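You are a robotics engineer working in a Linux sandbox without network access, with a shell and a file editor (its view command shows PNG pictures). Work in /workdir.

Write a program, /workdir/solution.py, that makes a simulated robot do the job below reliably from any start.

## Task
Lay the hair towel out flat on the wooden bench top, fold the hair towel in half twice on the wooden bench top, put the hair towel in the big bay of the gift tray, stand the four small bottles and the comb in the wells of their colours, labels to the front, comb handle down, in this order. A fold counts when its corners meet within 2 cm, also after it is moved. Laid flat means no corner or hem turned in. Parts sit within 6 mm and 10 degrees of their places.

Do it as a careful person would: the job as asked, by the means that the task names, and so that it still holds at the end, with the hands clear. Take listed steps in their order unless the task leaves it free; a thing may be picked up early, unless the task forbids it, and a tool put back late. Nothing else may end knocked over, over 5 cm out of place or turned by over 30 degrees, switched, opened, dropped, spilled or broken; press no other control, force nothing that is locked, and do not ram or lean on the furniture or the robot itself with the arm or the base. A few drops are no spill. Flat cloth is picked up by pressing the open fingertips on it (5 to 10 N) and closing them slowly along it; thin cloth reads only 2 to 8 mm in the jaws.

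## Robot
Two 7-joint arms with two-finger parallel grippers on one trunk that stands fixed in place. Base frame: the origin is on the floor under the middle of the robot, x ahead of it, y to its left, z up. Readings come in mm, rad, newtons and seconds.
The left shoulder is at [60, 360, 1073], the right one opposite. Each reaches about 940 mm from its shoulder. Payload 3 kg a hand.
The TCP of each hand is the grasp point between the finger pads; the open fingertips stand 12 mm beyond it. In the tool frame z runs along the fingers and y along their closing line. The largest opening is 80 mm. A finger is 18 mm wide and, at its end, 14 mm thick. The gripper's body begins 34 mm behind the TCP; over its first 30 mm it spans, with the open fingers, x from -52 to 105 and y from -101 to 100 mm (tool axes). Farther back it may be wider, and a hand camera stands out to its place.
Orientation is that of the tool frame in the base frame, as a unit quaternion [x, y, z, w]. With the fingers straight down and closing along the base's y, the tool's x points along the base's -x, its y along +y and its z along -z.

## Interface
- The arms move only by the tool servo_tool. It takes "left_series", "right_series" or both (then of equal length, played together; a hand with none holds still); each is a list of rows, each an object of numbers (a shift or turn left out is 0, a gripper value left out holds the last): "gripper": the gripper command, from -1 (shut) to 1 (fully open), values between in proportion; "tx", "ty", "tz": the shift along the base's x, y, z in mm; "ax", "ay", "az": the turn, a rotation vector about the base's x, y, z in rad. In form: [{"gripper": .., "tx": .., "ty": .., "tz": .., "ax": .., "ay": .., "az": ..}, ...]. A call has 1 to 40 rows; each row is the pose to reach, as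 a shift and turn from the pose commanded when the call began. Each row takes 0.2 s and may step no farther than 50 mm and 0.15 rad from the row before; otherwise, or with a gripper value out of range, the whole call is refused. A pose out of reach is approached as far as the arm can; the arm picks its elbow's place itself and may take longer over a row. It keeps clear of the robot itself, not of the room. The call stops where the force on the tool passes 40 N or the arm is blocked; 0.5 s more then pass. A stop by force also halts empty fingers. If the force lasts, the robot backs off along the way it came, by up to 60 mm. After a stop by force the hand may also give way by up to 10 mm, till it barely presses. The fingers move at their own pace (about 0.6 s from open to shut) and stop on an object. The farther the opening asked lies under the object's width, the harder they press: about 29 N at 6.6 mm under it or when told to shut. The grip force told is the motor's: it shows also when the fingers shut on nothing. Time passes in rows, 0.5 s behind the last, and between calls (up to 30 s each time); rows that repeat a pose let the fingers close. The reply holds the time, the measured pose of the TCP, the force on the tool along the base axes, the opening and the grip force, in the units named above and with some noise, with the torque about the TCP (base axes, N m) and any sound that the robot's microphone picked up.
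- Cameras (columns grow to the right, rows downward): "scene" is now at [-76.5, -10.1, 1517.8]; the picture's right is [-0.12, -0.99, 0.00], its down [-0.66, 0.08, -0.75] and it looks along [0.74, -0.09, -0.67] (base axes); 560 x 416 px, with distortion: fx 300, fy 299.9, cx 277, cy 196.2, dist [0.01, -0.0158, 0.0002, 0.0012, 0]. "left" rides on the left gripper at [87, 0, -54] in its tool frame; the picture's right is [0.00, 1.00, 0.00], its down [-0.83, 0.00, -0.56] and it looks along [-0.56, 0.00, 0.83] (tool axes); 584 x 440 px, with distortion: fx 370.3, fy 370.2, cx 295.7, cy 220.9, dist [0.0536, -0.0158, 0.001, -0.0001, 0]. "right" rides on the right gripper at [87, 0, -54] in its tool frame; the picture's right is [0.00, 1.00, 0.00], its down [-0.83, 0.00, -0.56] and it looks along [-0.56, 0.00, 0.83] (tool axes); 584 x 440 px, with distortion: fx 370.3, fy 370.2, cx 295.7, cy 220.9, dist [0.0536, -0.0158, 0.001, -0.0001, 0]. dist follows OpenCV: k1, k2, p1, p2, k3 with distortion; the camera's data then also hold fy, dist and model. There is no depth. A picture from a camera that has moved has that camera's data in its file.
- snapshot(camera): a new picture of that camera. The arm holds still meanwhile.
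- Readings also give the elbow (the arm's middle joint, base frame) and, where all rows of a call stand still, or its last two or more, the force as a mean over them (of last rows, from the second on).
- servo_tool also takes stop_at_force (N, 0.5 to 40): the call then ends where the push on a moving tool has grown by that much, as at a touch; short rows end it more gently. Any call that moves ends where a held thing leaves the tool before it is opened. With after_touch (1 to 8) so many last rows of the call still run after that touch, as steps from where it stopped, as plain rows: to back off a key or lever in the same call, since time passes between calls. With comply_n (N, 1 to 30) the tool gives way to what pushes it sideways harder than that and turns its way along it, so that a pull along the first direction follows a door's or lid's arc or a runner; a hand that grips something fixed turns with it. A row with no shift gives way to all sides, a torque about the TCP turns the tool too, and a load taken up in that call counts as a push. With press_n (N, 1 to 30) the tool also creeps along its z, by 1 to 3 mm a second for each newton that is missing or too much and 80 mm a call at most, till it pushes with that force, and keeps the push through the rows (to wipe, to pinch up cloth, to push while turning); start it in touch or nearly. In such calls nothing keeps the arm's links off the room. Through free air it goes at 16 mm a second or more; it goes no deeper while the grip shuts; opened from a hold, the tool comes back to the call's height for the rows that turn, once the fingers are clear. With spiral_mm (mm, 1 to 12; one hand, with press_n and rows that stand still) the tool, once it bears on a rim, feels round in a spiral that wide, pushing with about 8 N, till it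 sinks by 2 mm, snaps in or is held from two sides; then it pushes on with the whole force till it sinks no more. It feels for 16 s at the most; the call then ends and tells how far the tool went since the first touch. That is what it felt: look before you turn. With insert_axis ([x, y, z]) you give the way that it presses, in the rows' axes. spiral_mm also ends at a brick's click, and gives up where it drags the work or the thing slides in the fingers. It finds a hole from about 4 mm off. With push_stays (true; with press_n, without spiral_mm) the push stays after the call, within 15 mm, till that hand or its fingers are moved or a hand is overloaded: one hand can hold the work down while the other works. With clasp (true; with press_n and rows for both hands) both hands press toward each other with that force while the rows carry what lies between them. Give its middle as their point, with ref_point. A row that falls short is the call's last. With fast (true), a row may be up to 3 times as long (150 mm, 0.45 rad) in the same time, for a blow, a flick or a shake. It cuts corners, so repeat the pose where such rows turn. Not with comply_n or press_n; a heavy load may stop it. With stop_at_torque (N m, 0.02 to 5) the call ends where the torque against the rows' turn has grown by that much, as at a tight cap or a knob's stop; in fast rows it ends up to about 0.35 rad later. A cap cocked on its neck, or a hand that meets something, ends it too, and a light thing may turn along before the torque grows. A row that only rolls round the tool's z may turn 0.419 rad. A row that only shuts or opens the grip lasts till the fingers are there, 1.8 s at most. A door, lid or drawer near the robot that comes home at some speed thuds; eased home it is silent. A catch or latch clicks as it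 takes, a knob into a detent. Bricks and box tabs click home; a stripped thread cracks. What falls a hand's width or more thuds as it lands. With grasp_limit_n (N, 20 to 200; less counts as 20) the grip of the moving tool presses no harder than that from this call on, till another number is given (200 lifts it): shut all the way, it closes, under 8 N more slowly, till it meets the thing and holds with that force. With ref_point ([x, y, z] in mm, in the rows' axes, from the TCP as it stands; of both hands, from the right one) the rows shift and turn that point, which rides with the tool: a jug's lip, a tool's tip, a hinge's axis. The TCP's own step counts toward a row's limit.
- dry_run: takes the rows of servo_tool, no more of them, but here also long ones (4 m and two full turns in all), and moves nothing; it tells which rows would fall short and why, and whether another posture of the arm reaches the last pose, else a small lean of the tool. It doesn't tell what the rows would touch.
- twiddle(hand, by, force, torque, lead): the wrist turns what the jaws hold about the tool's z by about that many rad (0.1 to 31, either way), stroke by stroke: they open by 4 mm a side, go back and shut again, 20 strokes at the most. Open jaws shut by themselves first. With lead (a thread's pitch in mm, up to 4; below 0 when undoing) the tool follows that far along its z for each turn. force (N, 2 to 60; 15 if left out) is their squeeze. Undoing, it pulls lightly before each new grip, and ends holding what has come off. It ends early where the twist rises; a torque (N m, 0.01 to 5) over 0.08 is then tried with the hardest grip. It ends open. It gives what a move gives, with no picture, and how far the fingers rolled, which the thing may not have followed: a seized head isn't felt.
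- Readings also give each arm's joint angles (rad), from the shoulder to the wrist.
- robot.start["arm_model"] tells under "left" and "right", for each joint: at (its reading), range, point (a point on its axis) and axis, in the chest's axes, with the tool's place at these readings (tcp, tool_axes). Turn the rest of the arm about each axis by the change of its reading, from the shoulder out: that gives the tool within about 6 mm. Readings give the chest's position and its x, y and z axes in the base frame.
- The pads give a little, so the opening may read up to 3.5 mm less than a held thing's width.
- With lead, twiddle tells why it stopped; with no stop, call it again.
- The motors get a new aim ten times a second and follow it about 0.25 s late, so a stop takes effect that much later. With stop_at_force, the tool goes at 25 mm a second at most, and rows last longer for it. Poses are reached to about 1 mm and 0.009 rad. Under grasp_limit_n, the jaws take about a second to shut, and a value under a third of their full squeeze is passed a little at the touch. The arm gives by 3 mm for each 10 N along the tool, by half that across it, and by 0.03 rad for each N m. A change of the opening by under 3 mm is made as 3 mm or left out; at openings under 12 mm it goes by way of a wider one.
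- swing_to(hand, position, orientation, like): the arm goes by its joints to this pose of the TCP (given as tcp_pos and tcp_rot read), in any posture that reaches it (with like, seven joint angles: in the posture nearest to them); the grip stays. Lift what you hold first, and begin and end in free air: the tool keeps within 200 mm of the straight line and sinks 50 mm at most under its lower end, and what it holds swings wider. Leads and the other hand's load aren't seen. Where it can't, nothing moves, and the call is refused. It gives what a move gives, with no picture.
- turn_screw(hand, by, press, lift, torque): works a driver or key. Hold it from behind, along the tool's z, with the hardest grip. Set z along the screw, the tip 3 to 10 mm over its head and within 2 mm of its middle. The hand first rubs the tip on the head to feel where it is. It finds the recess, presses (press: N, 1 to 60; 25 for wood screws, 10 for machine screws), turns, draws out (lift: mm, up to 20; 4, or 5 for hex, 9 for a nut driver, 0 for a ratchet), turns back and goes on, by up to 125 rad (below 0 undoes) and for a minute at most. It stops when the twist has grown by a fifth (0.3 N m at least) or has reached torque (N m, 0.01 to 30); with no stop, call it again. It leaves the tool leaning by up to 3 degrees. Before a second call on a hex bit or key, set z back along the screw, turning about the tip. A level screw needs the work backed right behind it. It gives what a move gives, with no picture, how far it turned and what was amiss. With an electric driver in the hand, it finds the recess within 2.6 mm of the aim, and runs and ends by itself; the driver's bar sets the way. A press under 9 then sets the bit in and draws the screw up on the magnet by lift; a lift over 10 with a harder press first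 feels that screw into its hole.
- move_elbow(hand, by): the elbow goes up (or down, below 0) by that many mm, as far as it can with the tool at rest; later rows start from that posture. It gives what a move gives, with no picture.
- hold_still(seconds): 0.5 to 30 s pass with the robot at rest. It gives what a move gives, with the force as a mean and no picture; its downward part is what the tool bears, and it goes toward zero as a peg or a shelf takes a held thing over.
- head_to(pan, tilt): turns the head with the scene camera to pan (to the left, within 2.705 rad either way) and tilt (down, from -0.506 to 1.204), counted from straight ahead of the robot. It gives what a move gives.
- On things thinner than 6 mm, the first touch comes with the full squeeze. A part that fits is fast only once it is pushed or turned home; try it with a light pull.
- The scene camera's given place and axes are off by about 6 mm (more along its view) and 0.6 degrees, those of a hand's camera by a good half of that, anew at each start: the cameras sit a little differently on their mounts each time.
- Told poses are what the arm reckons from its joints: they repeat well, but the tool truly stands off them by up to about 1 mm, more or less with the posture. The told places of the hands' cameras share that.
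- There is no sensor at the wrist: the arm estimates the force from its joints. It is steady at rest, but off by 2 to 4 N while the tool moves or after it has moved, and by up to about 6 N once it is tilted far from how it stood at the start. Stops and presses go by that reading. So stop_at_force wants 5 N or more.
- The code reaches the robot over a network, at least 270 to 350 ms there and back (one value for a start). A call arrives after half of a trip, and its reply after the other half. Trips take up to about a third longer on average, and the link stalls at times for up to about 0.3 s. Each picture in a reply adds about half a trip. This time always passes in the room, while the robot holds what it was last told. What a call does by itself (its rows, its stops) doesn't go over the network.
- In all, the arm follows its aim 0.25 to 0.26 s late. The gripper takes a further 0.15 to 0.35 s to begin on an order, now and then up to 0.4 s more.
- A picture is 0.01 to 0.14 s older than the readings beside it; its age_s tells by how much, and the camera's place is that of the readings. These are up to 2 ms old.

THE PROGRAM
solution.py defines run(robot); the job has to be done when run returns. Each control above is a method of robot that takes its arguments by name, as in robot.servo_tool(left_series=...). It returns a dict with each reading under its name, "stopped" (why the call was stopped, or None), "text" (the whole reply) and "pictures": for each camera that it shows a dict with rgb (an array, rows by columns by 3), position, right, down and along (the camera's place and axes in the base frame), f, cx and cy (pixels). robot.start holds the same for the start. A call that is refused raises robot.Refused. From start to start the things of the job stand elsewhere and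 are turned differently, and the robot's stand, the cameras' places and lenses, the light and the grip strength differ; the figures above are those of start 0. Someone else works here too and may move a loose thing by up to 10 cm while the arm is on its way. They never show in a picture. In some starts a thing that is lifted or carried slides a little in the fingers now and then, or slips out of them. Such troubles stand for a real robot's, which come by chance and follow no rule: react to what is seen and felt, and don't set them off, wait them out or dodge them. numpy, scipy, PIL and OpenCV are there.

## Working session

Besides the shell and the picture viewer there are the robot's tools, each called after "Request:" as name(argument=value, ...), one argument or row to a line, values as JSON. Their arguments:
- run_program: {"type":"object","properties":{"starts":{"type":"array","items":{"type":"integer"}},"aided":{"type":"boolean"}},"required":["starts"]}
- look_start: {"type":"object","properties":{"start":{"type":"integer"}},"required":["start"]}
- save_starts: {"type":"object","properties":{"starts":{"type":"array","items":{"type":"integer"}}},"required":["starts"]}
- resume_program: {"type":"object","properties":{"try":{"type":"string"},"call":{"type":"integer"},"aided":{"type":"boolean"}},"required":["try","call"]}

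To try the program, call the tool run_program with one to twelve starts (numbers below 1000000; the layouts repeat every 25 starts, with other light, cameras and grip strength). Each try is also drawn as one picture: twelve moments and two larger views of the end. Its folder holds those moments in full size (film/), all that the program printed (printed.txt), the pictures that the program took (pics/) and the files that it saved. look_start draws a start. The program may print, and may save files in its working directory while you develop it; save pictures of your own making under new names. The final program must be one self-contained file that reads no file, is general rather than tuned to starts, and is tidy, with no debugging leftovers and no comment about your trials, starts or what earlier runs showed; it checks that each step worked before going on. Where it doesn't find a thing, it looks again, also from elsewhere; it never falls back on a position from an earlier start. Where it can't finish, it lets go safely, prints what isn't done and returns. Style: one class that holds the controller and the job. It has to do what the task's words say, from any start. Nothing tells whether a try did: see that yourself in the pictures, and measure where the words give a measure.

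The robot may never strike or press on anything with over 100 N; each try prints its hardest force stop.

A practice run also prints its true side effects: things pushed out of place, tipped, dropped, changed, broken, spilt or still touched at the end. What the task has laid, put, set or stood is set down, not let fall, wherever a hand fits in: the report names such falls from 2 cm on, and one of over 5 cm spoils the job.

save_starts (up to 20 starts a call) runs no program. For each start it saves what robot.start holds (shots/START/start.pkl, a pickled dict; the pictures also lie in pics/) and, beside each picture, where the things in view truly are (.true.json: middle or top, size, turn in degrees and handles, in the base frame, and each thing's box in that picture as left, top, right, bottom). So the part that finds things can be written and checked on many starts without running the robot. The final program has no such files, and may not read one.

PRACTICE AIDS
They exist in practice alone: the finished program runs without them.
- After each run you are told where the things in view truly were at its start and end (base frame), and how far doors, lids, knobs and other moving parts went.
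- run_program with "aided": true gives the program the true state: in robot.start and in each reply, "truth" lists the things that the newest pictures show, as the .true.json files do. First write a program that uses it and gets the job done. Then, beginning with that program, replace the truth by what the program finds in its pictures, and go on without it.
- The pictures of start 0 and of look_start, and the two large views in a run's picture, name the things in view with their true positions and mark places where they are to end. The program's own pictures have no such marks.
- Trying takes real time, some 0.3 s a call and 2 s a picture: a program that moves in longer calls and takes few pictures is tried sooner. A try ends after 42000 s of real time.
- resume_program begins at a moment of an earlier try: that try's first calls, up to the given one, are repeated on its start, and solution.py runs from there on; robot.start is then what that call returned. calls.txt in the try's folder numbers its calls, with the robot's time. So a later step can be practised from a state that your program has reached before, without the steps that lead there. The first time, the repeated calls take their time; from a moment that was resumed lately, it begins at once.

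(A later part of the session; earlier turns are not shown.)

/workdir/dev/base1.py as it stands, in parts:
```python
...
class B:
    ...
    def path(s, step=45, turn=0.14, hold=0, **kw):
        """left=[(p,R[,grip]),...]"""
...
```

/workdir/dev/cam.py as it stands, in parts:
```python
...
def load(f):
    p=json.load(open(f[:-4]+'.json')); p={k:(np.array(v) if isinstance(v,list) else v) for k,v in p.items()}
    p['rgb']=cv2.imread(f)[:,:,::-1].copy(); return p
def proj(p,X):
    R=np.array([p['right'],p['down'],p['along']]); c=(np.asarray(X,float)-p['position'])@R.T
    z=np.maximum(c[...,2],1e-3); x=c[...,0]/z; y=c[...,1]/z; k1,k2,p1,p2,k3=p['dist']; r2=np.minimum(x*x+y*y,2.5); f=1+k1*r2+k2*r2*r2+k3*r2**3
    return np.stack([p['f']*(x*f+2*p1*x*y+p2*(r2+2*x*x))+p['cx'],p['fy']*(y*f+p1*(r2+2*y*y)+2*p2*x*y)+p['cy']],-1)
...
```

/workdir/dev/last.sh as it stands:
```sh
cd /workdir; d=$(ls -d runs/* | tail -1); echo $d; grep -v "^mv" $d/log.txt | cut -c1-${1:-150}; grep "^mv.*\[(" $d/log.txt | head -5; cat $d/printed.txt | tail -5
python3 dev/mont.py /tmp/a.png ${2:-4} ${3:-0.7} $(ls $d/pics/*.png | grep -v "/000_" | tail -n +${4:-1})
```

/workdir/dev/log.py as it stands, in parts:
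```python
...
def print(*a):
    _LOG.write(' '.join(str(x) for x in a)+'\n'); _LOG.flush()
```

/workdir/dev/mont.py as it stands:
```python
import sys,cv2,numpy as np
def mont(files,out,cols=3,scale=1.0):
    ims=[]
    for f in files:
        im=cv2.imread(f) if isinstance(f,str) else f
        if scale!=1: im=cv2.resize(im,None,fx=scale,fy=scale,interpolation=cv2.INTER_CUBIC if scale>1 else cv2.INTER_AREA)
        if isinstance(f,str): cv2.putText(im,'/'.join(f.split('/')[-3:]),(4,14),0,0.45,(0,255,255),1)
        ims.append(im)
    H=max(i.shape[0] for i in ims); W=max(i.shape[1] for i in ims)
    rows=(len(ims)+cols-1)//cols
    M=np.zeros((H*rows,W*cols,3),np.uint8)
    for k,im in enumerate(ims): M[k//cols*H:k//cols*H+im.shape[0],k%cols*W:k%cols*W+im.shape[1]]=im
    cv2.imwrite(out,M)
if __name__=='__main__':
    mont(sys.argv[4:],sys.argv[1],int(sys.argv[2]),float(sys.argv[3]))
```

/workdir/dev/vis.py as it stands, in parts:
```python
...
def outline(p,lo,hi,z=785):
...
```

Request:
resume_program(
  try="021_start13",
  call=71,
  aided=true,
)

```text
start 13: the program ran to its end; ended at 176 s after 15 calls; force stops 0; side effects: none; picture: runs/022_start13/film.png
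truly, at the start (base frame, mm): hair towel middle [658.0, 52.0, 803.0], its own corners [[772.0, 98.0, 783.0], [638.0, 38.0, 785.0], [567.0, 146.0, 784.0], [727.0, -64.0, 784.0]], 24% lying open; wooden bench top top [770.0, -150.0, 780.0], turned -90.0 degrees; big bay of the gift tray top [667.0, -240.0, 784.0], turned -90.0 degrees; mini shampoo middle [763.0, -448.0, 833.0], turned -107.0 degrees; mini conditioner middle [628.0, -495.0, 841.0], turned -105.0 degrees; hair oil middle [604.0, -593.0, 821.0], turned -2.0 degrees; hair serum middle [568.0, -515.0, 833.0], turned -90.0 degrees; comb middle [568.0, -459.0, 855.0], turned -90.0 degrees; kit board middle [600.0, -455.0, 795.0], turned -90.0 degrees; gift tray middle [705.0, -240.0, 798.0], turned -90.0 degrees
truly, at the end (base frame, mm): hair towel middle [640.0, -241.0, 797.0], its own corners [[542.0, -301.0, 787.0], [551.0, -307.0, 820.0], [537.0, -311.0, 822.0], [542.0, -309.0, 800.0]], 26% lying open; wooden bench top top [770.0, -150.0, 780.0], turned -90.0 degrees; big bay of the gift tray top [665.0, -240.0, 784.0], turned -90.0 degrees; mini shampoo middle [763.0, -448.0, 833.0], turned -107.0 degrees; mini conditioner middle [628.0, -495.0, 841.0], turned -105.0 degrees; hair oil middle [604.0, -593.0, 821.0], turned -2.0 degrees; hair serum middle [568.0, -515.0, 833.0], turned -90.0 degrees; comb middle [568.0, -459.0, 855.0], turned -90.0 degrees; gift tray middle [703.0, -240.0, 798.0], turned -90.0 degrees; kit board middle [600.0, -455.0, 795.0], turned -90.0 degrees; sponge middle [850.0, 520.0, 796.0]
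```

```bash
cd /workdir && sh dev/last.sh 200 4 0.7 2
```

```text
runs/022_start13
gaps rel [[-6, 0, 26], [-21, -8, 10], [-2, -8, 9]] max 22.5
J [-0.068, -0.258, -0.169, 2.41, -0.051, 0.99, -0.99] [0.981, 0.592, -0.197, 2.07, -1.806, 0.494, 0.958]
gaps rel [[-6, 0, 26], [-21, -8, 10], [-2, -8, 9]] max 22.5
shut ([[498, 0, 789], [507, -1, 825], [482, -9, 809], [499, -9, 795]], 0.26, 825.0) w 79.6 8.7 g 0.1 40.3 F [0.0, 0.5, 0.1] [-0.4, -0.5, 0.9]
gaps rel [[9, -1, 36], [-16, -9, 20], [1, -9, 6]] max 26.2
hang ([[750, -296, 1019], [799, -292, 1035], [768, -309, 1048], [766, -309, 1023]], 0.08, 1048.0) w 79.6 8.5 g 0.0 39.9 F [1.0, 1.2, -0.5] [-1.1, -0.6, -1.2]
gaps rel [[49, 4, 16], [18, -13, 29], [16, -13, 4]] max 49.2
J [-0.068, -0.258, -0.169, 2.41, -0.051, 0.991, -0.99] [0.035, 0.585, 0.157, 1.37, -0.098, 1.187, -1.365]
laid ([[569, -298, 815], [596, -301, 843], [566, -309, 843], [570, -308, 821]], 0.25, 845.0) w 79.6 8.5 g 0.1 40.0 F [-0.3, 1.4, 0.3] [-0.2, -1.6, 0.6]
gaps rel [[27, -3, 28], [-3, -11, 28], [1, -10, 6]] max 31.0
J [-0.068, -0.258, -0.169, 2.41, -0.051, 0.991, -0.99] [0.176, 0.382, -0.016, 2.409, -0.354, 0.103, -1.059]
open ([[546, -300, 802], [556, -303, 832], [535, -306, 825], [545, -307, 812]], 0.25, 836.0) w 79.6 39.5 g 0.0 0.1 F [0.6, 1.9, 0.2] [-0.6, -1.4, -0.9]
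gaps rel [[10, -3, 30], [-11, -6, 23], [-1, -7, 10]] max 21.2
top ([[542, -301, 787], [551, -307, 820], [537, -311, 822], [542, -309, 800]], 0.26, 822.0) w 79.6 79.5 g 0.0 0.1 F [0.5, -0.4, -1.8] [-1.9, -1.9, -0.2]
gaps rel [[9, -6, 33], [-5, -10, 35], [0, -8, 13]] max 14.6
```

View /tmp/a.png

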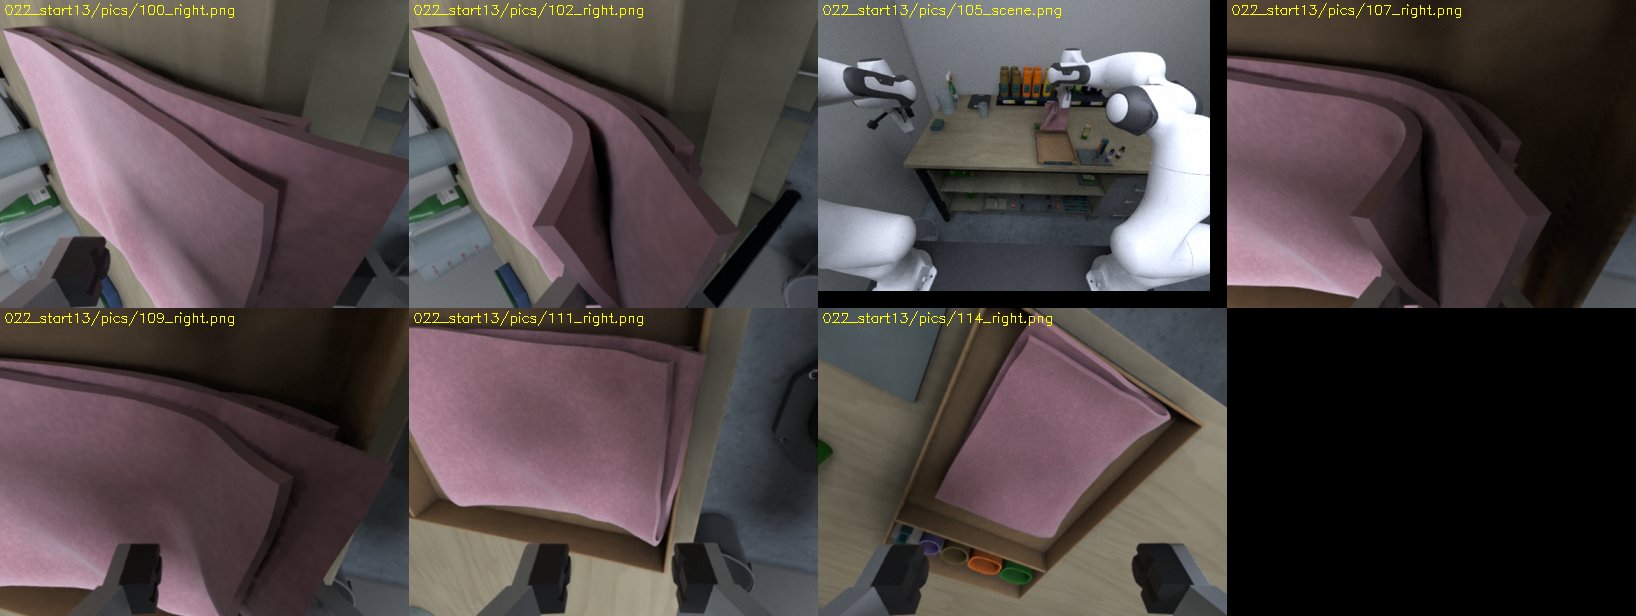

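```bash
cd /workdir && cat dev/cam.py && cat > /tmp/f.py <<'EOF'
import pickle,cv2,numpy as np
rows=[]
for k in (0,2,5,9):
    d=pickle.load(open(f'/workdir/shots/{k}/start.pkl','rb'))
    r=[]
    for h in ('left','right'):
        p=d['pictures'][h]; im=p['rgb'][300:,:,::-1]
        print(k,h,p['rgb'].shape,p['f'],p['fy'],p['cx'],p['cy'],p['dist'],p['position'],p['right'],p['along'],d[h+'_width'],d[h+'_tcp_pos'],d[h+'_tcp_rot'])
        im=cv2.resize(im,(820,200),interpolation=cv2.INTER_CUBIC)
        r.append(np.clip(im*1.5,0,255).astype(np.uint8))
    rows.append(np.hstack(r))
cv2.imwrite('/tmp/a.png',np.vstack(rows))
print(p.keys())
EOF
python3 /tmp/f.py
```

```text
import json,numpy as np,cv2,glob,os
def load(f):
    p=json.load(open(f[:-4]+'.json')); p={k:(np.array(v) if isinstance(v,list) else v) for k,v in p.items()}
    p['rgb']=cv2.imread(f)[:,:,::-1].copy(); return p
def proj(p,X):
    R=np.array([p['right'],p['down'],p['along']]); c=(np.asarray(X,float)-p['position'])@R.T
    z=np.maximum(c[...,2],1e-3); x=c[...,0]/z; y=c[...,1]/z; k1,k2,p1,p2,k3=p['dist']; r2=np.minimum(x*x+y*y,2.5); f=1+k1*r2+k2*r2*r2+k3*r2**3
    return np.stack([p['f']*(x*f+2*p1*x*y+p2*(r2+2*x*x))+p['cx'],p['fy']*(y*f+p1*(r2+2*y*y)+2*p2*x*y)+p['cy']],-1)
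def ortho(p,x0,x1,y0,y1,z=785,res=1.0):
    xs=np.arange(x1,x0,-res); ys=np.arange(y1,y0,-res)
    X,Y=np.meshgrid(xs,ys,indexing='ij'); uv=proj(p,np.stack([X,Y,np.full_like(X,z)],-1)).astype(np.float32)
    return cv2.remap(p['rgb'],uv[...,0],uv[...,1],cv2.INTER_LINEAR)
0 left (440, 584, 3) 370.3 370.2 295.7 220.9 [ 0.0536 -0.0158  0.001  -0.0001  0.    ] [ 484.8   35.  1107.8] [ 1.4e-03  1.0e+00 -5.0e-04] [ 0.5619 -0.0012 -0.8272] 80.1 [571.0, 35.6, 1053.7] [0.0, 1.0, 0.0, 0.0]
0 right (440, 584, 3) 370.3 370.2 295.7 220.9 [ 0.0536 -0.0158  0.001  -0.0001  0.    ] [ 143.3 -744.  1082.5] [ 3.e-03  1.e+00 -5.e-04] [ 0.5601 -0.0021 -0.8285] 80.1 [230.3, -743.8, 1028.3] [0.001, 1.0, 0.0, -0.001]
2 left (440, 584, 3) 370.3 370.2 295.7 220.9 [ 0.0536 -0.0158  0.001  -0.0001  0.    ] [ 600.2  104.9 1136.4] [ 1.1e-03  1.0e+00 -2.0e-04] [ 5.620e-01 -8.000e-04 -8.272e-01] 80.1 [686.9, 104.3, 1082.6] [0.001, 1.0, 0.0, 0.0]
2 right (440, 584, 3) 370.3 370.2 295.7 220.9 [ 0.0536 -0.0158  0.001  -0.0001  0.    ] [ 318.5 -333.1 1182.9] [9.0e-04 1.0e+00 1.5e-03] [ 5.628e-01  7.000e-04 -8.266e-01] 80.1 [405.1, -333.1, 1129.2] [0.001, 1.0, 0.001, 0.0]
5 left (440, 584, 3) 370.3 370.2 295.7 220.9 [ 0.0536 -0.0158  0.001  -0.0001  0.    ] [ 247.1   32.  1170.9] [7.0e-04 1.0e+00 1.7e-03] [ 0.5616  0.001  -0.8275] 80.0 [333.9, 31.9, 1117.2] [0.001, 1.0, 0.001, 0.0]
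5 right (440, 584, 3) 370.3 370.2 295.7 220.9 [ 0.0536 -0.0158  0.001  -0.0001  0.    ] [ 441.7 -349.5 1206.9] [-5.0e-04  1.0e+00  3.2e-03] [ 0.5597  0.0029 -0.8287] 80.0 [528.2, -349.9, 1153.0] [0.0, 1.0, 0.001, -0.001]
9 left (440, 584, 3) 370.3 370.2 295.7 220.9 [ 0.0536 -0.0158  0.001  -0.0001  0.    ] [ 438.6  -42.7 1099.4] [-1.1e-03  1.0e+00 -6.0e-04] [ 5.615e-01  2.000e-04 -8.274e-01] 80.0 [524.8, -42.4, 1045.0] [0.0, 1.0, 0.0, 0.0]
9 right (440, 584, 3) 370.3 370.2 295.7 220.9 [ 0.0536 -0.0158  0.001  -0.0001  0.    ] [ 423.8 -472.4 1155.1] [ 3.e-04  1.e+00 -1.e-03] [ 0.5616 -0.001  -0.8274] 80.0 [510.2, -472.1, 1101.4] [0.0, 1.0, 0.0, 0.0]
dict_keys(['position', 'right', 'down', 'along', 'f', 'cx', 'cy', 'fy', 'dist', 'model', 'age_s', 'rgb'])
```

View /tmp/a.png

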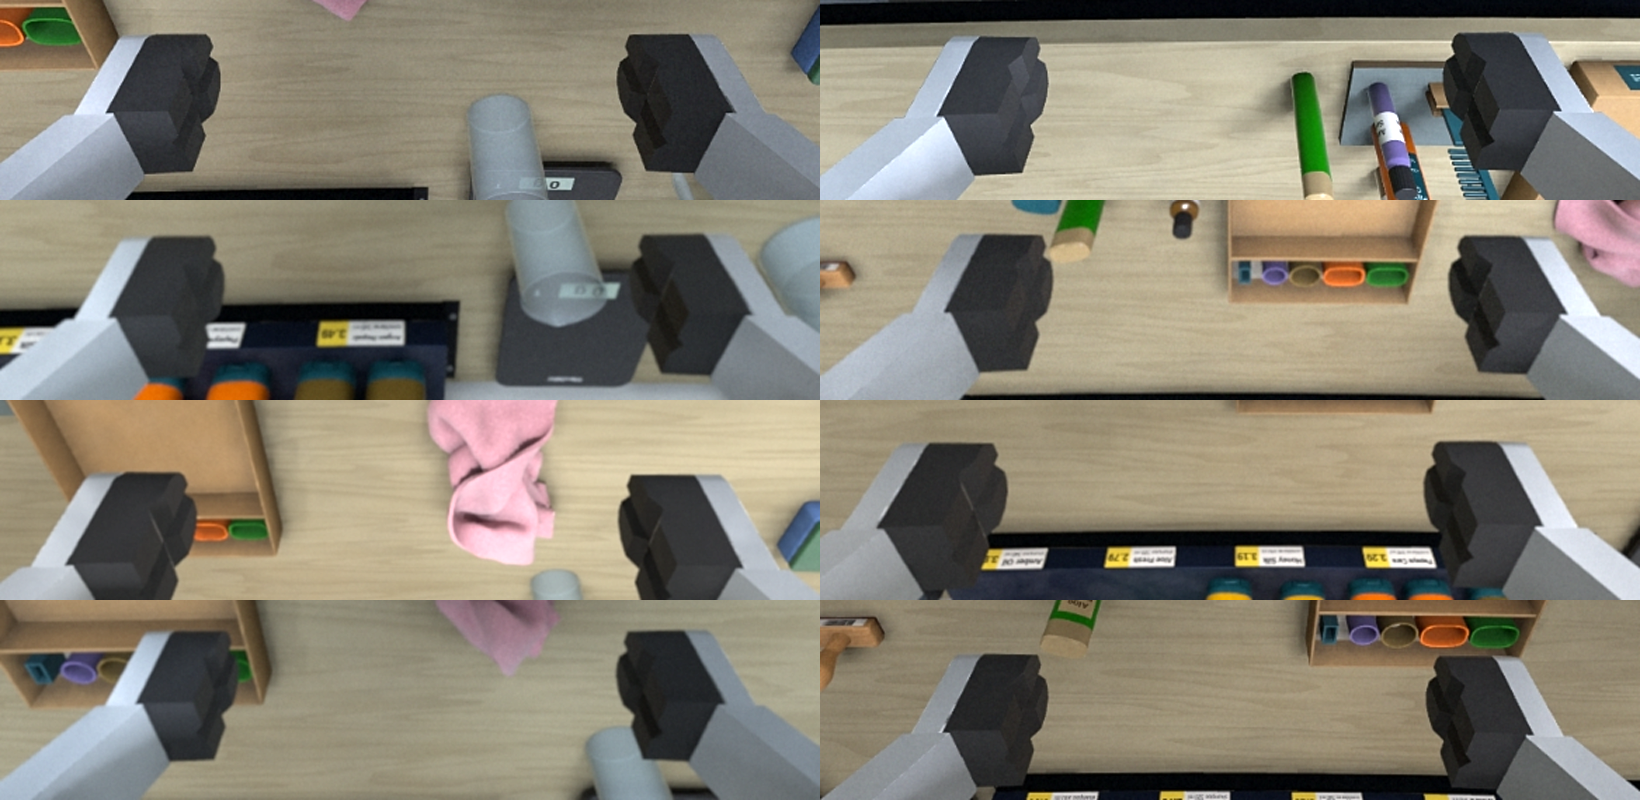

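```bash
cd /workdir && cat > /tmp/f.py <<'EOF'
import pickle,cv2,numpy as np,sys
sys.path.insert(0,'dev'); from cam import *
ims=[]
for k,h in ((0,'left'),(9,'right'),(5,'right')):
    d=pickle.load(open(f'/workdir/shots/{k}/start.pkl','rb')); p=d['pictures'][h]
    im=p['rgb'][310:440,50:180,::-1]; im=cv2.resize(np.clip(im*1.7,0,255).astype(np.uint8),None,fx=4,fy=4,interpolation=cv2.INTER_CUBIC)
    from scipy.spatial.transform import Rotation as Rot
    R=Rot.from_quat(d[h+'_tcp_rot']).as_matrix(); T=np.array(d[h+'_tcp_pos'])
    print(R.T@(p['position']-T),R.T@p['along'],R.T@p['right'])
    for q in [(9,-40,12),(9,-50,12),(9,-54,12),(9,-40,-10),(-9,-40,-10),(-9,-40,12),(0,-40,0)]:
        u=proj(p,T+R@np.array(q)); cv2.circle(im,tuple(np.round((u-[50,310]+.5)*4).astype(int)),3,(0,0,255),-1)
    ims.append(im)
cv2.imwrite('/tmp/a.png',np.hstack(ims))
print({k:[ (lambda p:(p['f'],p['cx'],p['cy'],p['rgb'].shape))(pickle.load(open(f'/workdir/shots/{k}/start.pkl','rb'))['pictures']['left'])] for k in (1,3,4,7,11,26)})
EOF
python3 /tmp/f.py
```

```text
[ 86.2  -0.6 -54.1] [-0.5619 -0.0012  0.8272] [-1.4e-03  1.0e+00  5.0e-04]
[ 86.4  -0.3 -53.7] [-0.5616 -0.001   0.8274] [-3.e-04  1.e+00  1.e-03]
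[ 86.60762598   0.50762598 -53.72598475] [-0.56135628  0.00124372  0.82758309] [ 5.04398991e-04  1.00000440e+00 -1.19899120e-03]
{1: [(370.3, 295.7, 220.9, (440, 584, 3))], 3: [(370.3, 295.7, 220.9, (440, 584, 3))], 4: [(370.3, 295.7, 220.9, (440, 584, 3))], 7: [(370.3, 295.7, 220.9, (440, 584, 3))], 11: [(370.3, 295.7, 220.9, (440, 584, 3))], 26: [(370.3, 295.7, 220.9, (440, 584, 3))]}
```

View /tmp/a.png

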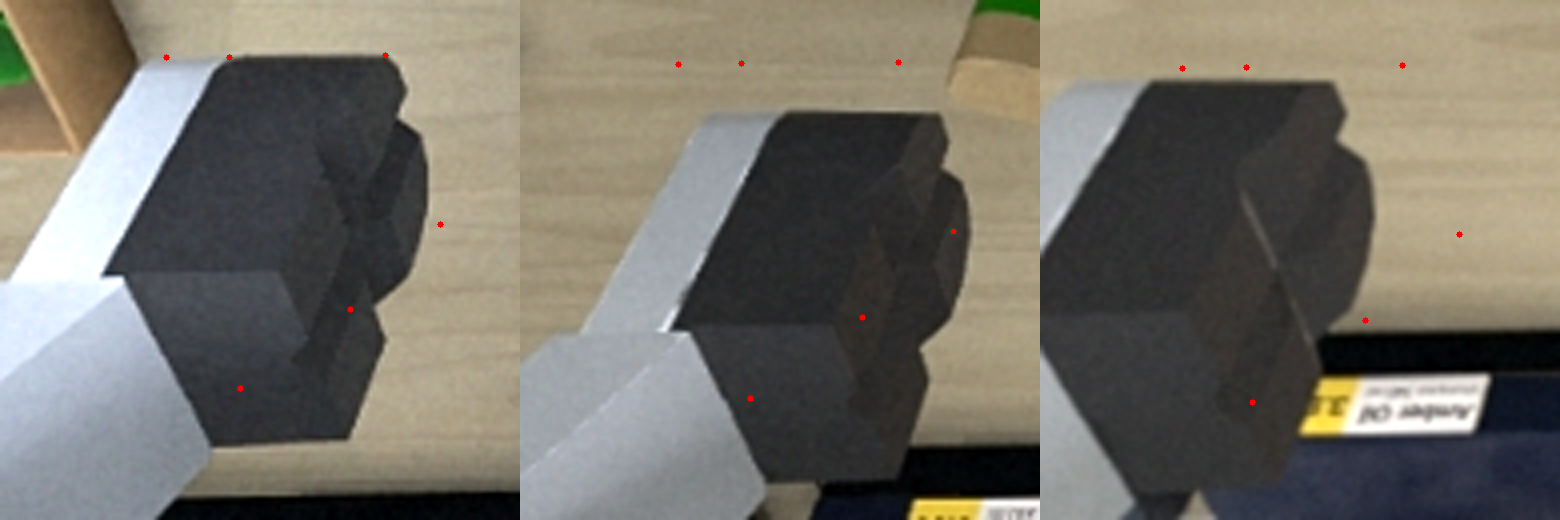

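```bash
cd /workdir && cat > /tmp/f.py <<'EOF'
import pickle,cv2,numpy as np,sys
sys.path.insert(0,'dev'); from cam import *
from scipy.spatial.transform import Rotation as Rot
from scipy.optimize import least_squares
def pads(p,R,T,half):
    L=np.log(cv2.GaussianBlur(p['rgb'].astype(np.float32).sum(2),(0,0),0.7)+30)
    gu,gv=cv2.Sobel(L,-1,1,0)/8,cv2.Sobel(L,-1,0,1)/8
    out=[]
    for s in (-1,1):
        marks=np.array([[9,s*(half+5),12],[-8,s*half,9.]])
        (u0,v0),(u1,v1)=np.round(proj(p,T+marks@R.T)).astype(int)
        top=cv2.blur(np.clip(-gv,-.3,.3),(27,1)); side=cv2.blur(np.clip(-s*gu,-.3,.3),(1,17))
        win=lambda a,u,v:cv2.getRectSubPix(a,(101,101),(float(u),float(v)))
        a,b=win(top,u0,v0),win(side,u1,v1)
        dark=win(cv2.blur(L,(21,21)),u0,v0+15)
        sc=np.minimum(a,b)+0.3*(a+b)-0.05*dark
        j,i=np.unravel_index(np.argmax(sc[4:-4,4:-4]),(93,93)); i+=4;j+=4
        pk=lambda w:(np.maximum(w,0)**2@np.arange(-3,4))/(np.maximum(w,0)**2).sum()
        out.append((marks,v0+j-50+pk(a[j-3:j+4,i]),u1+i-50+pk(b[j,i-3:i+4]),min(a[j,i],b[j,i])))
    return out
res=[];ims=[]
for k in range(27):
  for h in ('left','right'):
    d=pickle.load(open(f'/workdir/shots/{k}/start.pkl','rb')); p=d['pictures'][h]
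    R=Rot.from_quat(d[h+'_tcp_rot']).as_matrix(); T=np.array(d[h+'_tcp_pos'])
    o=pads(p,R,T,d[h+'_width']/2)
    def f(x):
        r=[]
        for m,v,u,_ in o:
            q=proj(p,T+(Rot.from_rotvec([0,0,x[3]/1000]).apply(m)+x[:3])@R.T); r+=[q[0,1]-v,q[1,0]-u]
        return r
    x=least_squares(f,np.zeros(4)).x
    q=min(a[3] for a in o); res.append(np.r_[x,q])
    im=p['rgb'][:,:,::-1].copy()
    for m,v,u,_ in o: cv2.drawMarker(im,(int(round(u)),int(round(v))),(0,0,255),0,60)
    ims.append(cv2.resize(im[290:],None,fx=.45,fy=.45,interpolation=cv2.INTER_AREA))
res=np.array(res); g=res[:,4]>0.1
print(np.round(res[~g],2)); print(g.sum(),res[g].mean(0).round(2),res[g].std(0).round(2),np.median(res[g],0).round(2))
cv2.imwrite('/tmp/a.png',np.vstack([np.hstack(ims[i:i+6]) for i in range(0,54,6)]))
EOF
python3 /tmp/f.py
```

```text
[[-3.520e+00  2.180e+00  3.220e+00 -6.520e+00  1.000e-02]
 [ 1.300e+00 -4.910e+00 -3.200e+00  1.430e+00  7.000e-02]
 [-2.280e+00  2.010e+00  2.290e+00 -3.880e+00  9.000e-02]
 [-5.700e-01  2.580e+00 -2.900e-01 -2.070e+00  7.000e-02]
 [ 6.500e+00  2.530e+00 -1.583e+01 -1.530e+00  6.000e-02]
 [-4.160e+00 -3.200e-01 -6.700e-01 -1.370e+00  9.000e-02]
 [ 9.110e+00 -2.540e+00 -1.069e+01  6.440e+00  9.000e-02]]
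47 [-0.22  0.45 -0.73 -6.16  0.16] [3.070e+00 2.030e+00 3.880e+00 4.161e+01 2.000e-02] [-0.12  0.11 -0.66 -3.19  0.16]
```

View /tmp/a.png

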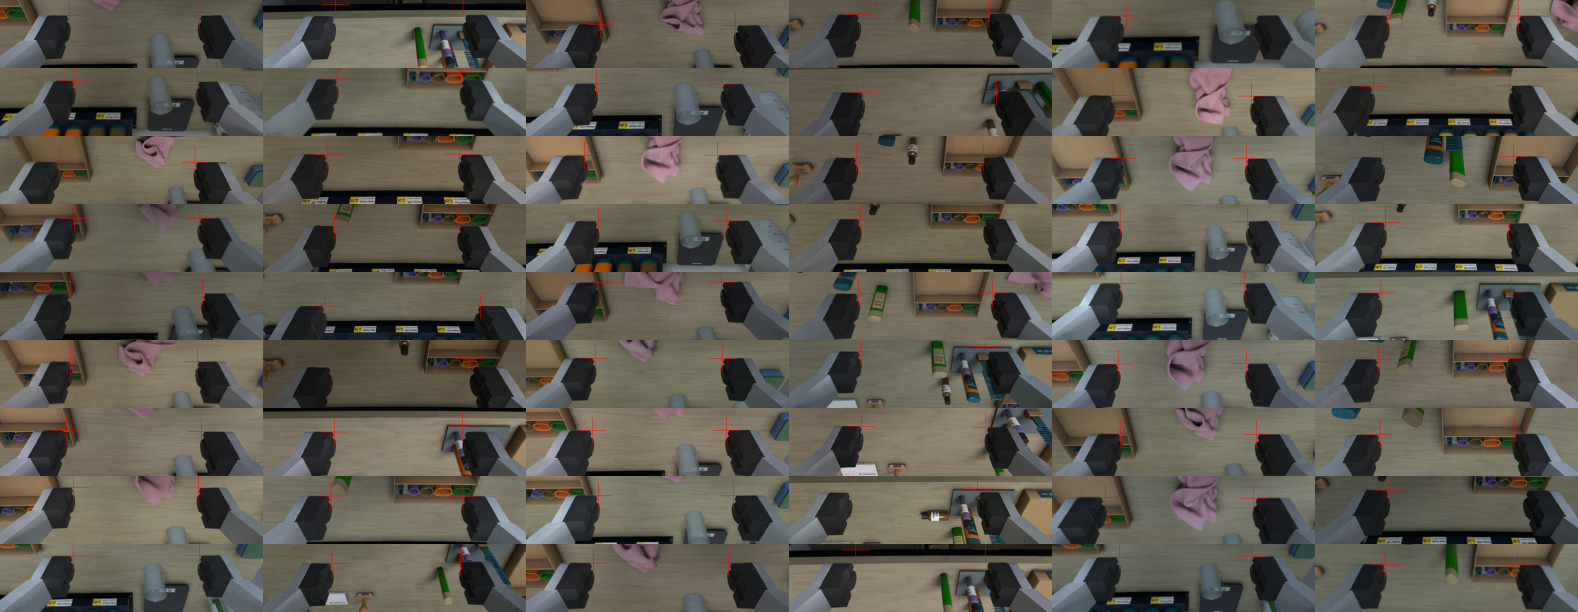

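```bash
cd /workdir && for k in 0 1 3 5 6 13; do ls runs/010_start$k/pics/*right.png | tr '\n' ' '; echo; grep -E "^(triangle|dragged)" runs/010_start$k/log.txt | cut -c1-120; done; python3 dev/mont.py /tmp/a.png 3 0.9 $(for k in 0 1 3 5 6 13; do ls runs/010_start$k/pics/*right.png | sed -n 3p; done)
```

```text
runs/010_start0/pics/000_right.png runs/010_start0/pics/013_right.png runs/010_start0/pics/026_right.png runs/010_start0/pics/040_right.png 
dragged ([[639, 10, 786], [551, 105, 783], [643, 364, 817], [615, 6, 783]], 0.39, 851.0) w 3.1 80.1 g 29.5 0.0 F [-0.8, 
triangle ([[667, 93, 785], [553, 236, 815], [797, 304, 798], [742, 378, 786]], 0.34, 841.0) w 3.1 79.8 g 29.1 0.0 F [-1.
runs/010_start1/pics/000_right.png runs/010_start1/pics/013_right.png runs/010_start1/pics/026_right.png runs/010_start1/pics/041_right.png 
dragged ([[604, -21, 783], [567, 268, 784], [647, 460, 844], [647, 170, 783]], 0.37, 844.0) w 7.0 79.9 g 6.2 0.0 F [-0.4
triangle ([[814, -112, 784], [579, 223, 785], [798, 400, 817], [629, 39, 783]], 0.58, 818.0) w 7.0 79.9 g 6.3 0.1 F [-0.
runs/010_start3/pics/000_right.png runs/010_start3/pics/013_right.png runs/010_start3/pics/026_right.png runs/010_start3/pics/040_right.png 
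dragged ([[606, 86, 786], [587, 348, 783], [660, 557, 837], [642, 263, 783]], 0.38, 849.0) w 4.7 79.9 g 36.1 0.0 F [0.5,
triangle ([[813, -10, 788], [585, 329, 784], [810, 498, 812], [630, 136, 783]], 0.59, 823.0) w 4.7 79.6 g 35.8 0.0 F [-1
runs/010_start5/pics/000_right.png runs/010_start5/pics/013_right.png runs/010_start5/pics/027_right.png runs/010_start5/pics/041_right.png 
dragged ([[625, -8, 786], [576, 260, 784], [655, 463, 843], [635, 157, 783]], 0.38, 843.0) w 6.0 80.0 g 17.0 0.1 F [0.0,
triangle ([[811, -102, 799], [577, 241, 785], [805, 402, 819], [600, 81, 784]], 0.57, 819.0) w 6.0 79.6 g 17.0 0.0 F [0.
runs/010_start6/pics/000_right.png runs/010_start6/pics/013_right.png runs/010_start6/pics/027_right.png runs/010_start6/pics/042_right.png 
dragged ([[761, 53, 783], [559, 205, 783], [650, 463, 844], [586, 146, 783]], 0.46, 856.0) w 6.8 79.9 g 15.0 0.1 F [0.2,
triangle ([[783, -85, 783], [567, 263, 783], [801, 404, 819], [682, 65, 791]], 0.63, 833.0) w 6.8 79.9 g 14.7 0.1 F [-0.
runs/010_start13/pics/000_right.png runs/010_start13/pics/013_right.png runs/010_start13/pics/026_right.png runs/010_start13/pics/040_right.png 
dragged ([[747, 1, 783], [591, 266, 783], [655, 462, 835], [522, 111, 783]], 0.47, 855.0) w 3.9 80.0 g 39.8 0.1 F [0.6, 
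triangle ([[833, -74, 783], [594, 224, 784], [806, 402, 810], [629, 47, 783]], 0.56, 829.0) w 3.9 79.8 g 40.1 0.1 F [1.0
```

View /tmp/a.png

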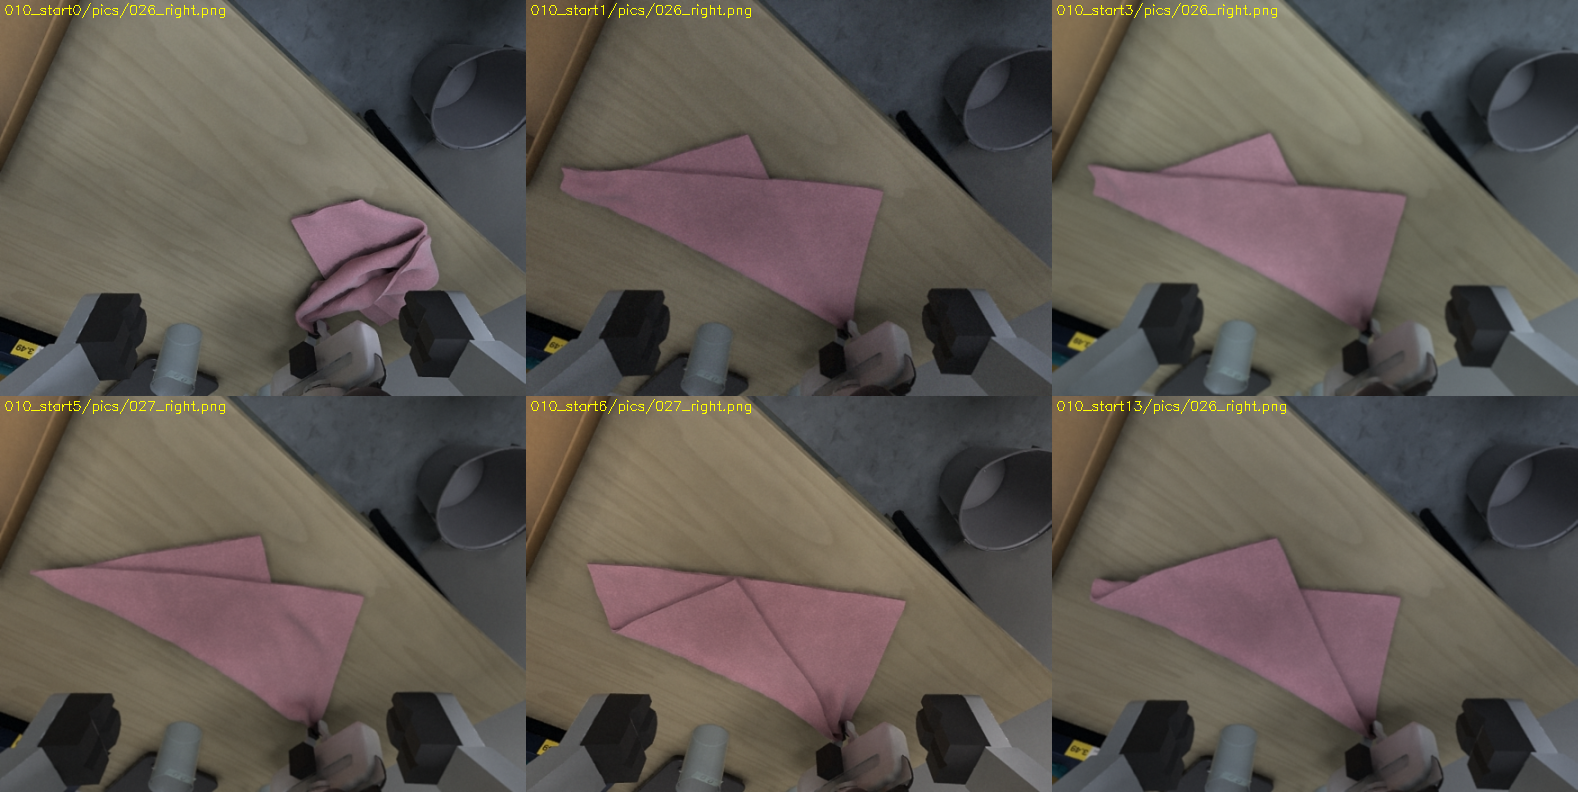

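```bash
cd /workdir && mkdir -p src && cat > src/a_head.py <<'EOF'
"""Fold a hair towel into a gift tray and stand four bottles and a comb in the tray's wells.

Lengths are in mm and angles in degrees, in the robot's base frame. A tool orientation is a
yaw about the vertical and a tilt: the horizontal direction in which the fingers lean, scaled
by the angle of the lean.
"""
from collections import namedtuple
from itertools import combinations

import cv2
import numpy as np
from scipy.ndimage import gaussian_filter1d, map_coordinates, maximum_filter1d
from scipy.optimize import least_squares, minimize
from scipy.spatial.transform import Rotation

# Robot
HANDS = ('left', 'right')
SIDE = {'left': 1, 'right': -1}
SHOULDER = {'left': np.array([60., 360., 1073.]), 'right': np.array([60., -360., 1073.])}
MID_YAW = {'left': -60., 'right': 60.}      # middle of the wrist's range of turn
FINGERS_DOWN = np.diag([-1., 1., -1.])
CAMERA_AT = np.array([87., 0., -54.])       # hand camera in the tool frame
CAMERA_ALONG = np.array([-0.5615, 0., 0.8275])
UPRIGHT = np.zeros(2)

# Bench and towel
BENCH = 780.                                # height of the top
FRONT = 525.                                # x of its front edge
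LONG, SHORT = 418., 290.
INSET = 35.                                 # a corner is pinched this far from its tip

Aim = namedtuple('Aim', 'at yaw tilt gap', defaults=(None, None, None))
Corner = namedtuple('Corner', 'tip into angle flaw')


# ---------------------------------------------------------------- geometry

def vec(*values):
    return np.array(values, float)


def norm(v):
    return float(np.linalg.norm(v))


def unit(v):
    return np.asarray(v, float) / norm(v)


def heading(v):
    return float(np.degrees(np.arctan2(v[1], v[0])))


def direction(angle):
    return vec(np.cos(np.radians(angle)), np.sin(np.radians(angle)))


def wrap(angle, middle=0., period=360.):
    return (angle - middle + period / 2) % period - period / 2 + middle


def cross(a, b):
    return a[..., 0] * b[..., 1] - a[..., 1] * b[..., 0]


def turn(axis, angle):
    return Rotation.from_rotvec(unit(axis) * np.radians(angle)).as_matrix()


def tool_axes(yaw, tilt):
    lean = Rotation.from_rotvec(np.radians([tilt[1], -tilt[0], 0.])).as_matrix()
    return lean @ turn((0, 0, 1), yaw) @ FINGERS_DOWN


def yaw_and_tilt(hand, axes):
    fingers = axes[:, 2]
    tilt = fingers[:2] / max(norm(fingers[:2]), 1e-9) * np.degrees(np.arctan2(norm(fingers[:2]), -fingers[2]))
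    yaw = heading((tool_axes(0., tilt).T @ axes)[:, 1][[1, 0]])
    return wrap(yaw, MID_YAW[hand]), tilt


def in_reach(hand, at, axes, limit=700.):
    """Whether the wrist behind this tool pose lies within the arm's length of the shoulder."""
    wrist = at - 207. * axes[:, 2] - SHOULDER[hand]
    depth = wrist @ axes[:, 2]
    return np.hypot(norm(wrist - depth * axes[:, 2]) - 88., depth) < limit


def least_tilt(hand, at, yaw, along=None, most=45):
    """The smallest lean (away from the shoulder, or along a line) that reaches; None if none does."""
    outward = unit((at - SHOULDER[hand])[:2])
    if along is not None:
        outward = along * np.sign(along @ outward)
    for angle in range(most + 1):
        if in_reach(hand, at, tool_axes(yaw, angle * outward)):
            return angle * outward
    return None


# ---------------------------------------------------------------- pictures

def project(picture, points):
    """Pixel coordinates of points in space."""
    axes = np.array([picture['right'], picture['down'], picture['along']])
    local = (np.asarray(points, float) - picture['position']) @ axes.T
    depth = np.maximum(local[..., 2], 1e-3)
    x, y = local[..., 0] / depth, local[..., 1] / depth
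    k1, k2, p1, p2, k3 = picture['dist']
    r2 = np.minimum(x * x + y * y, 2.5)
    radial = 1 + r2 * (k1 + r2 * (k2 + r2 * k3))
    u = x * radial + 2 * p1 * x * y + p2 * (r2 + 2 * x * x)
    v = y * radial + p1 * (r2 + 2 * y * y) + 2 * p2 * x * y
    return np.stack([picture['f'] * u + picture['cx'], picture['fy'] * v + picture['cy']], -1)


def at_height(xy, z):
    xy = np.asarray(xy, float)
    return np.concatenate([xy, np.full(xy.shape[:-1] + (1,), z)], -1)


def sample(picture, image, points, outside=0.):
    """Values of a one-channel image where the points in space appear."""
    uv = project(picture, points)
    return map_coordinates(image, [uv[..., 1], uv[..., 0]], order=1, cval=outside)


def colours(picture, blur=0.8):
    """Log ratios of red and of blue to green, which shadows leave alone, and log brightness."""
    log = np.log(cv2.GaussianBlur(picture['rgb'].astype(np.float32), (0, 0), blur) + 3)
    return log[..., 0] - log[..., 1], log[..., 2] - log[..., 1], log[..., 1]


def pinkness(picture):
    red, blue, _ = colours(picture)
    return np.minimum.reduce([red + 0.65 * blue - 0.15, blue + 0.12, 0.75 * red + 0.14 - blue])


def towel_outline(picture, low, high, z=BENCH + 3):
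    """Outline of the largest pink patch in a window of the bench: anticlockwise, a point per mm."""
    grid = np.stack(np.meshgrid(np.arange(low[0], high[0]), np.arange(low[1], high[1]), indexing='ij'), -1)
    mask = (sample(picture, pinkness(picture), at_height(grid, z), -1.) > 0).astype(np.uint8)
    mask = cv2.morphologyEx(mask, cv2.MORPH_CLOSE, np.ones((3, 3), np.uint8))
    contours = cv2.findContours(mask, cv2.RETR_EXTERNAL, cv2.CHAIN_APPROX_NONE)[0]
    if not contours or max(map(cv2.contourArea, contours)) < 1200:
        return None
    ring = gaussian_filter1d(max(contours, key=cv2.contourArea)[:, 0, ::-1] + np.asarray(low, float), 1., 0, mode='wrap')
    ring = np.vstack([ring, ring[:1]])
    run = np.r_[0, np.cumsum(np.linalg.norm(np.diff(ring, axis=0), axis=1))]
    ring = np.stack([np.interp(np.arange(run[-1]), run, ring[:, k]) for k in (0, 1)], 1)
    if area(ring) < 0:
        ring = ring[::-1]
    # Seen at a slant, the thickness of the cloth widens its outline.
    along = np.roll(ring, -4, 0) - np.roll(ring, 4, 0)
    inward = np.stack([-along[:, 1], along[:, 0]], 1) / np.maximum(np.linalg.norm(along, axis=1), 1e-6)[:, None]
    slant = np.abs(((ring - picture['position'][:2]) * inward).sum(1)) / (picture['position'][2] - z)
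    return ring + inward * np.minimum(2.5 * slant, 4.)[:, None]


def area(ring):
    return float(cross(ring, np.roll(ring, -1, 0)).sum() / 2)


def towel_corners(picture, ring):
    """The points of an outline; the lower its flaw, the more a point is like a free, flat corner."""
    before, after = ring - np.roll(ring, 14, 0), np.roll(ring, -14, 0) - ring
    bend = np.degrees(np.arctan2(cross(before, after), (before * after).sum(1)))
    brightness = colours(picture, 1.3)[2]
    patch = np.array([(s, t) for s in range(7, 48, 3) for t in range(7, 48, 3) if s + t < 62], float)
    found = []
    for i in np.flatnonzero((bend > 40) & (bend == maximum_filter1d(bend, 25, mode='wrap'))):
        middles, sides, crooked = [], [], 0.
        for sense in (-1, 1):
            edge = ring[(i + sense * np.arange(6, 42)) % len(ring)]
            middle = edge.mean(0)
            side = np.linalg.svd(edge - middle, full_matrices=False)[2][0]
            middles.append(middle)
            sides.append(side * np.sign(side @ (middle - ring[i])))
            crooked = max(crooked, np.abs(cross(edge - middle, side)).max())
        angle = np.degrees(np.arccos(np.clip(sides[0] @ sides[1], -1, 1)))
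        if angle > 140:
            continue
        into = unit(sides[0] + sides[1])
        near = ring[(i + np.arange(-12, 13)) % len(ring)]
        tip = near[np.argmin(near @ into)]
        blunt = 12.
        if angle > 60:
            meet = middles[0] + sides[0] * cross(middles[1] - middles[0], sides[1]) / cross(sides[0], sides[1])
            blunt = norm(meet - tip)
            tip = meet if blunt < 8 else tip
        rough = sample(picture, brightness, at_height(tip + patch @ np.array(sides), BENCH + 5)).std()
        flaw = ((angle - 88) / 12) ** 2 + (crooked / 2.5) ** 2 + (blunt / 4) ** 2 + (rough / 0.06) ** 2
        found.append(Corner(tip, into, angle, flaw))
    return sorted(found, key=lambda corner: corner.flaw)


def hem_clarity(picture, start, end):
    """How plainly an edge of the cloth, on the bench or on other cloth, runs from start to end."""
    brightness = colours(picture, 0.7)[2]
    along = unit(end - start)
    strip = (np.linspace(start, end, 100)[14:-14, None]
             + np.arange(-24, 25)[None, :, None] * vec(-along[1], along[0]))
    shade = gaussian_filter1d(sample(picture, brightness, at_height(strip, BENCH + 7)), 1.5, 0)
    pink = sample(picture, pinkness(picture), at_height(strip, BENCH + 7), -1.) > 0
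    line = np.minimum(shade[:, :-16], shade[:, 16:]) - shade[:, 8:-8]
    clarity = np.where(pink[:, :-16] != pink[:, 16:], 0.2, line * pink[:, 8:-8]).max(1)
    return float(np.percentile(clarity, 15))
EOF
cat > /tmp/t.py <<'EOF'
import sys; sys.path.insert(0,'/workdir/dev'); from cam import load
exec(open('/workdir/src/a_head.py').read())
import glob
for y,t in ((30,(0,0)),(-150,(10,-20)),(100,(-30,5))):
    print(yaw_and_tilt('right' if y>0 else 'left',tool_axes(y,t)))
for k in (0,1,3,5,6,13):
    f=sorted(glob.glob(f'/workdir/runs/010_start{k}/pics/*right.png'))[2]; p=load(f)
    r=towel_outline(p,(450,-300),(980,650)); cs=towel_corners(p,r)
    print(k,[(c.tip.round().tolist(),round(c.angle),round(c.flaw,1)) for c in cs])
    for a,b in combinations(cs,2):
        if 370<norm(a.tip-b.tip)<450: print('   ',a.tip.round(),b.tip.round(),round(norm(a.tip-b.tip)),round(hem_clarity(p,a.tip,b.tip),3))
EOF
python3 /tmp/t.py
```

```text
(30.0, array([0., 0.]))
(-150.0, array([ 10., -20.]))
(100.0, array([-30.,   5.]))
0 [([665.0, 89.0], 85, np.float64(1.1)), ([736.0, 368.0], 104, np.float64(8.5)), ([833.0, 303.0], 38, np.float64(34.9)), ([804.0, 308.0], 26, np.float64(50.7))]
1 [([576.0, 222.0], 94, np.float64(0.6)), ([626.0, 38.0], 95, np.float64(0.7)), ([846.0, -100.0], 95, np.float64(4.1)), ([811.0, -109.0], 107, np.float64(4.7)), ([828.0, 395.0], 55, np.float64(34.1))]
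    [576. 222.] [ 846. -100.] 420 0.008
    [576. 222.] [ 811. -109.] 405 0.2
    [626.  38.] [828. 395.] 409 0.009
3 [([626.0, 138.0], 91, np.float64(0.6)), ([582.0, 328.0], 92, np.float64(0.7)), ([802.0, -3.0], 91, np.float64(3.5)), ([841.0, 16.0], 113, np.float64(6.4)), ([826.0, 493.0], 50, np.float64(29.6))]
    [626. 138.] [826. 493.] 408 0.004
    [582. 328.] [802.  -3.] 397 0.2
    [582. 328.] [841.  16.] 405 0.004
5 [([576.0, 239.0], 93, np.float64(0.4)), ([598.0, 77.0], 92, np.float64(0.6)), ([823.0, -111.0], 52, np.float64(18.6)), ([837.0, 400.0], 57, np.float64(65.6))]
    [576. 239.] [ 823. -111.] 428 0.113
    [598.  77.] [837. 400.] 402 0.006
6 [([784.0, -86.0], 90, np.float64(0.1)), ([569.0, 266.0], 90, np.float64(0.4)), ([869.0, -19.0], 115, np.float64(9.0)), ([848.0, 481.0], 80, np.float64(9.0)), ([842.0, 494.0], 66, np.float64(11.1)), ([882.0, 441.0], 87, np.float64(16.9)), ([832.0, 503.0], 52, np.float64(23.4)), ([882.0, 460.0], 121, np.float64(26.2)), ([891.0, 453.0], 29, np.float64(39.1)), ([768.0, 447.0], 23, np.float64(40.1)), ([852.0, 419.0], 8, np.float64(76.7))]
    [784. -86.] [569. 266.] 412 0.2
    [569. 266.] [869. -19.] 414 0.006
    [569. 266.] [891. 453.] 373 0.2
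    [869. -19.] [852. 419.] 439 0.2
13 [([592.0, 226.0], 92, np.float64(0.6)), ([629.0, 48.0], 95, np.float64(0.6)), ([825.0, -96.0], 105, np.float64(5.3)), ([859.0, -88.0], 85, np.float64(6.6)), ([844.0, 422.0], 39, np.float64(45.0))]
    [592. 226.] [825. -96.] 398 0.0
    [592. 226.] [859. -88.] 413 0.003
    [629.  48.] [844. 422.] 432 0.109
```

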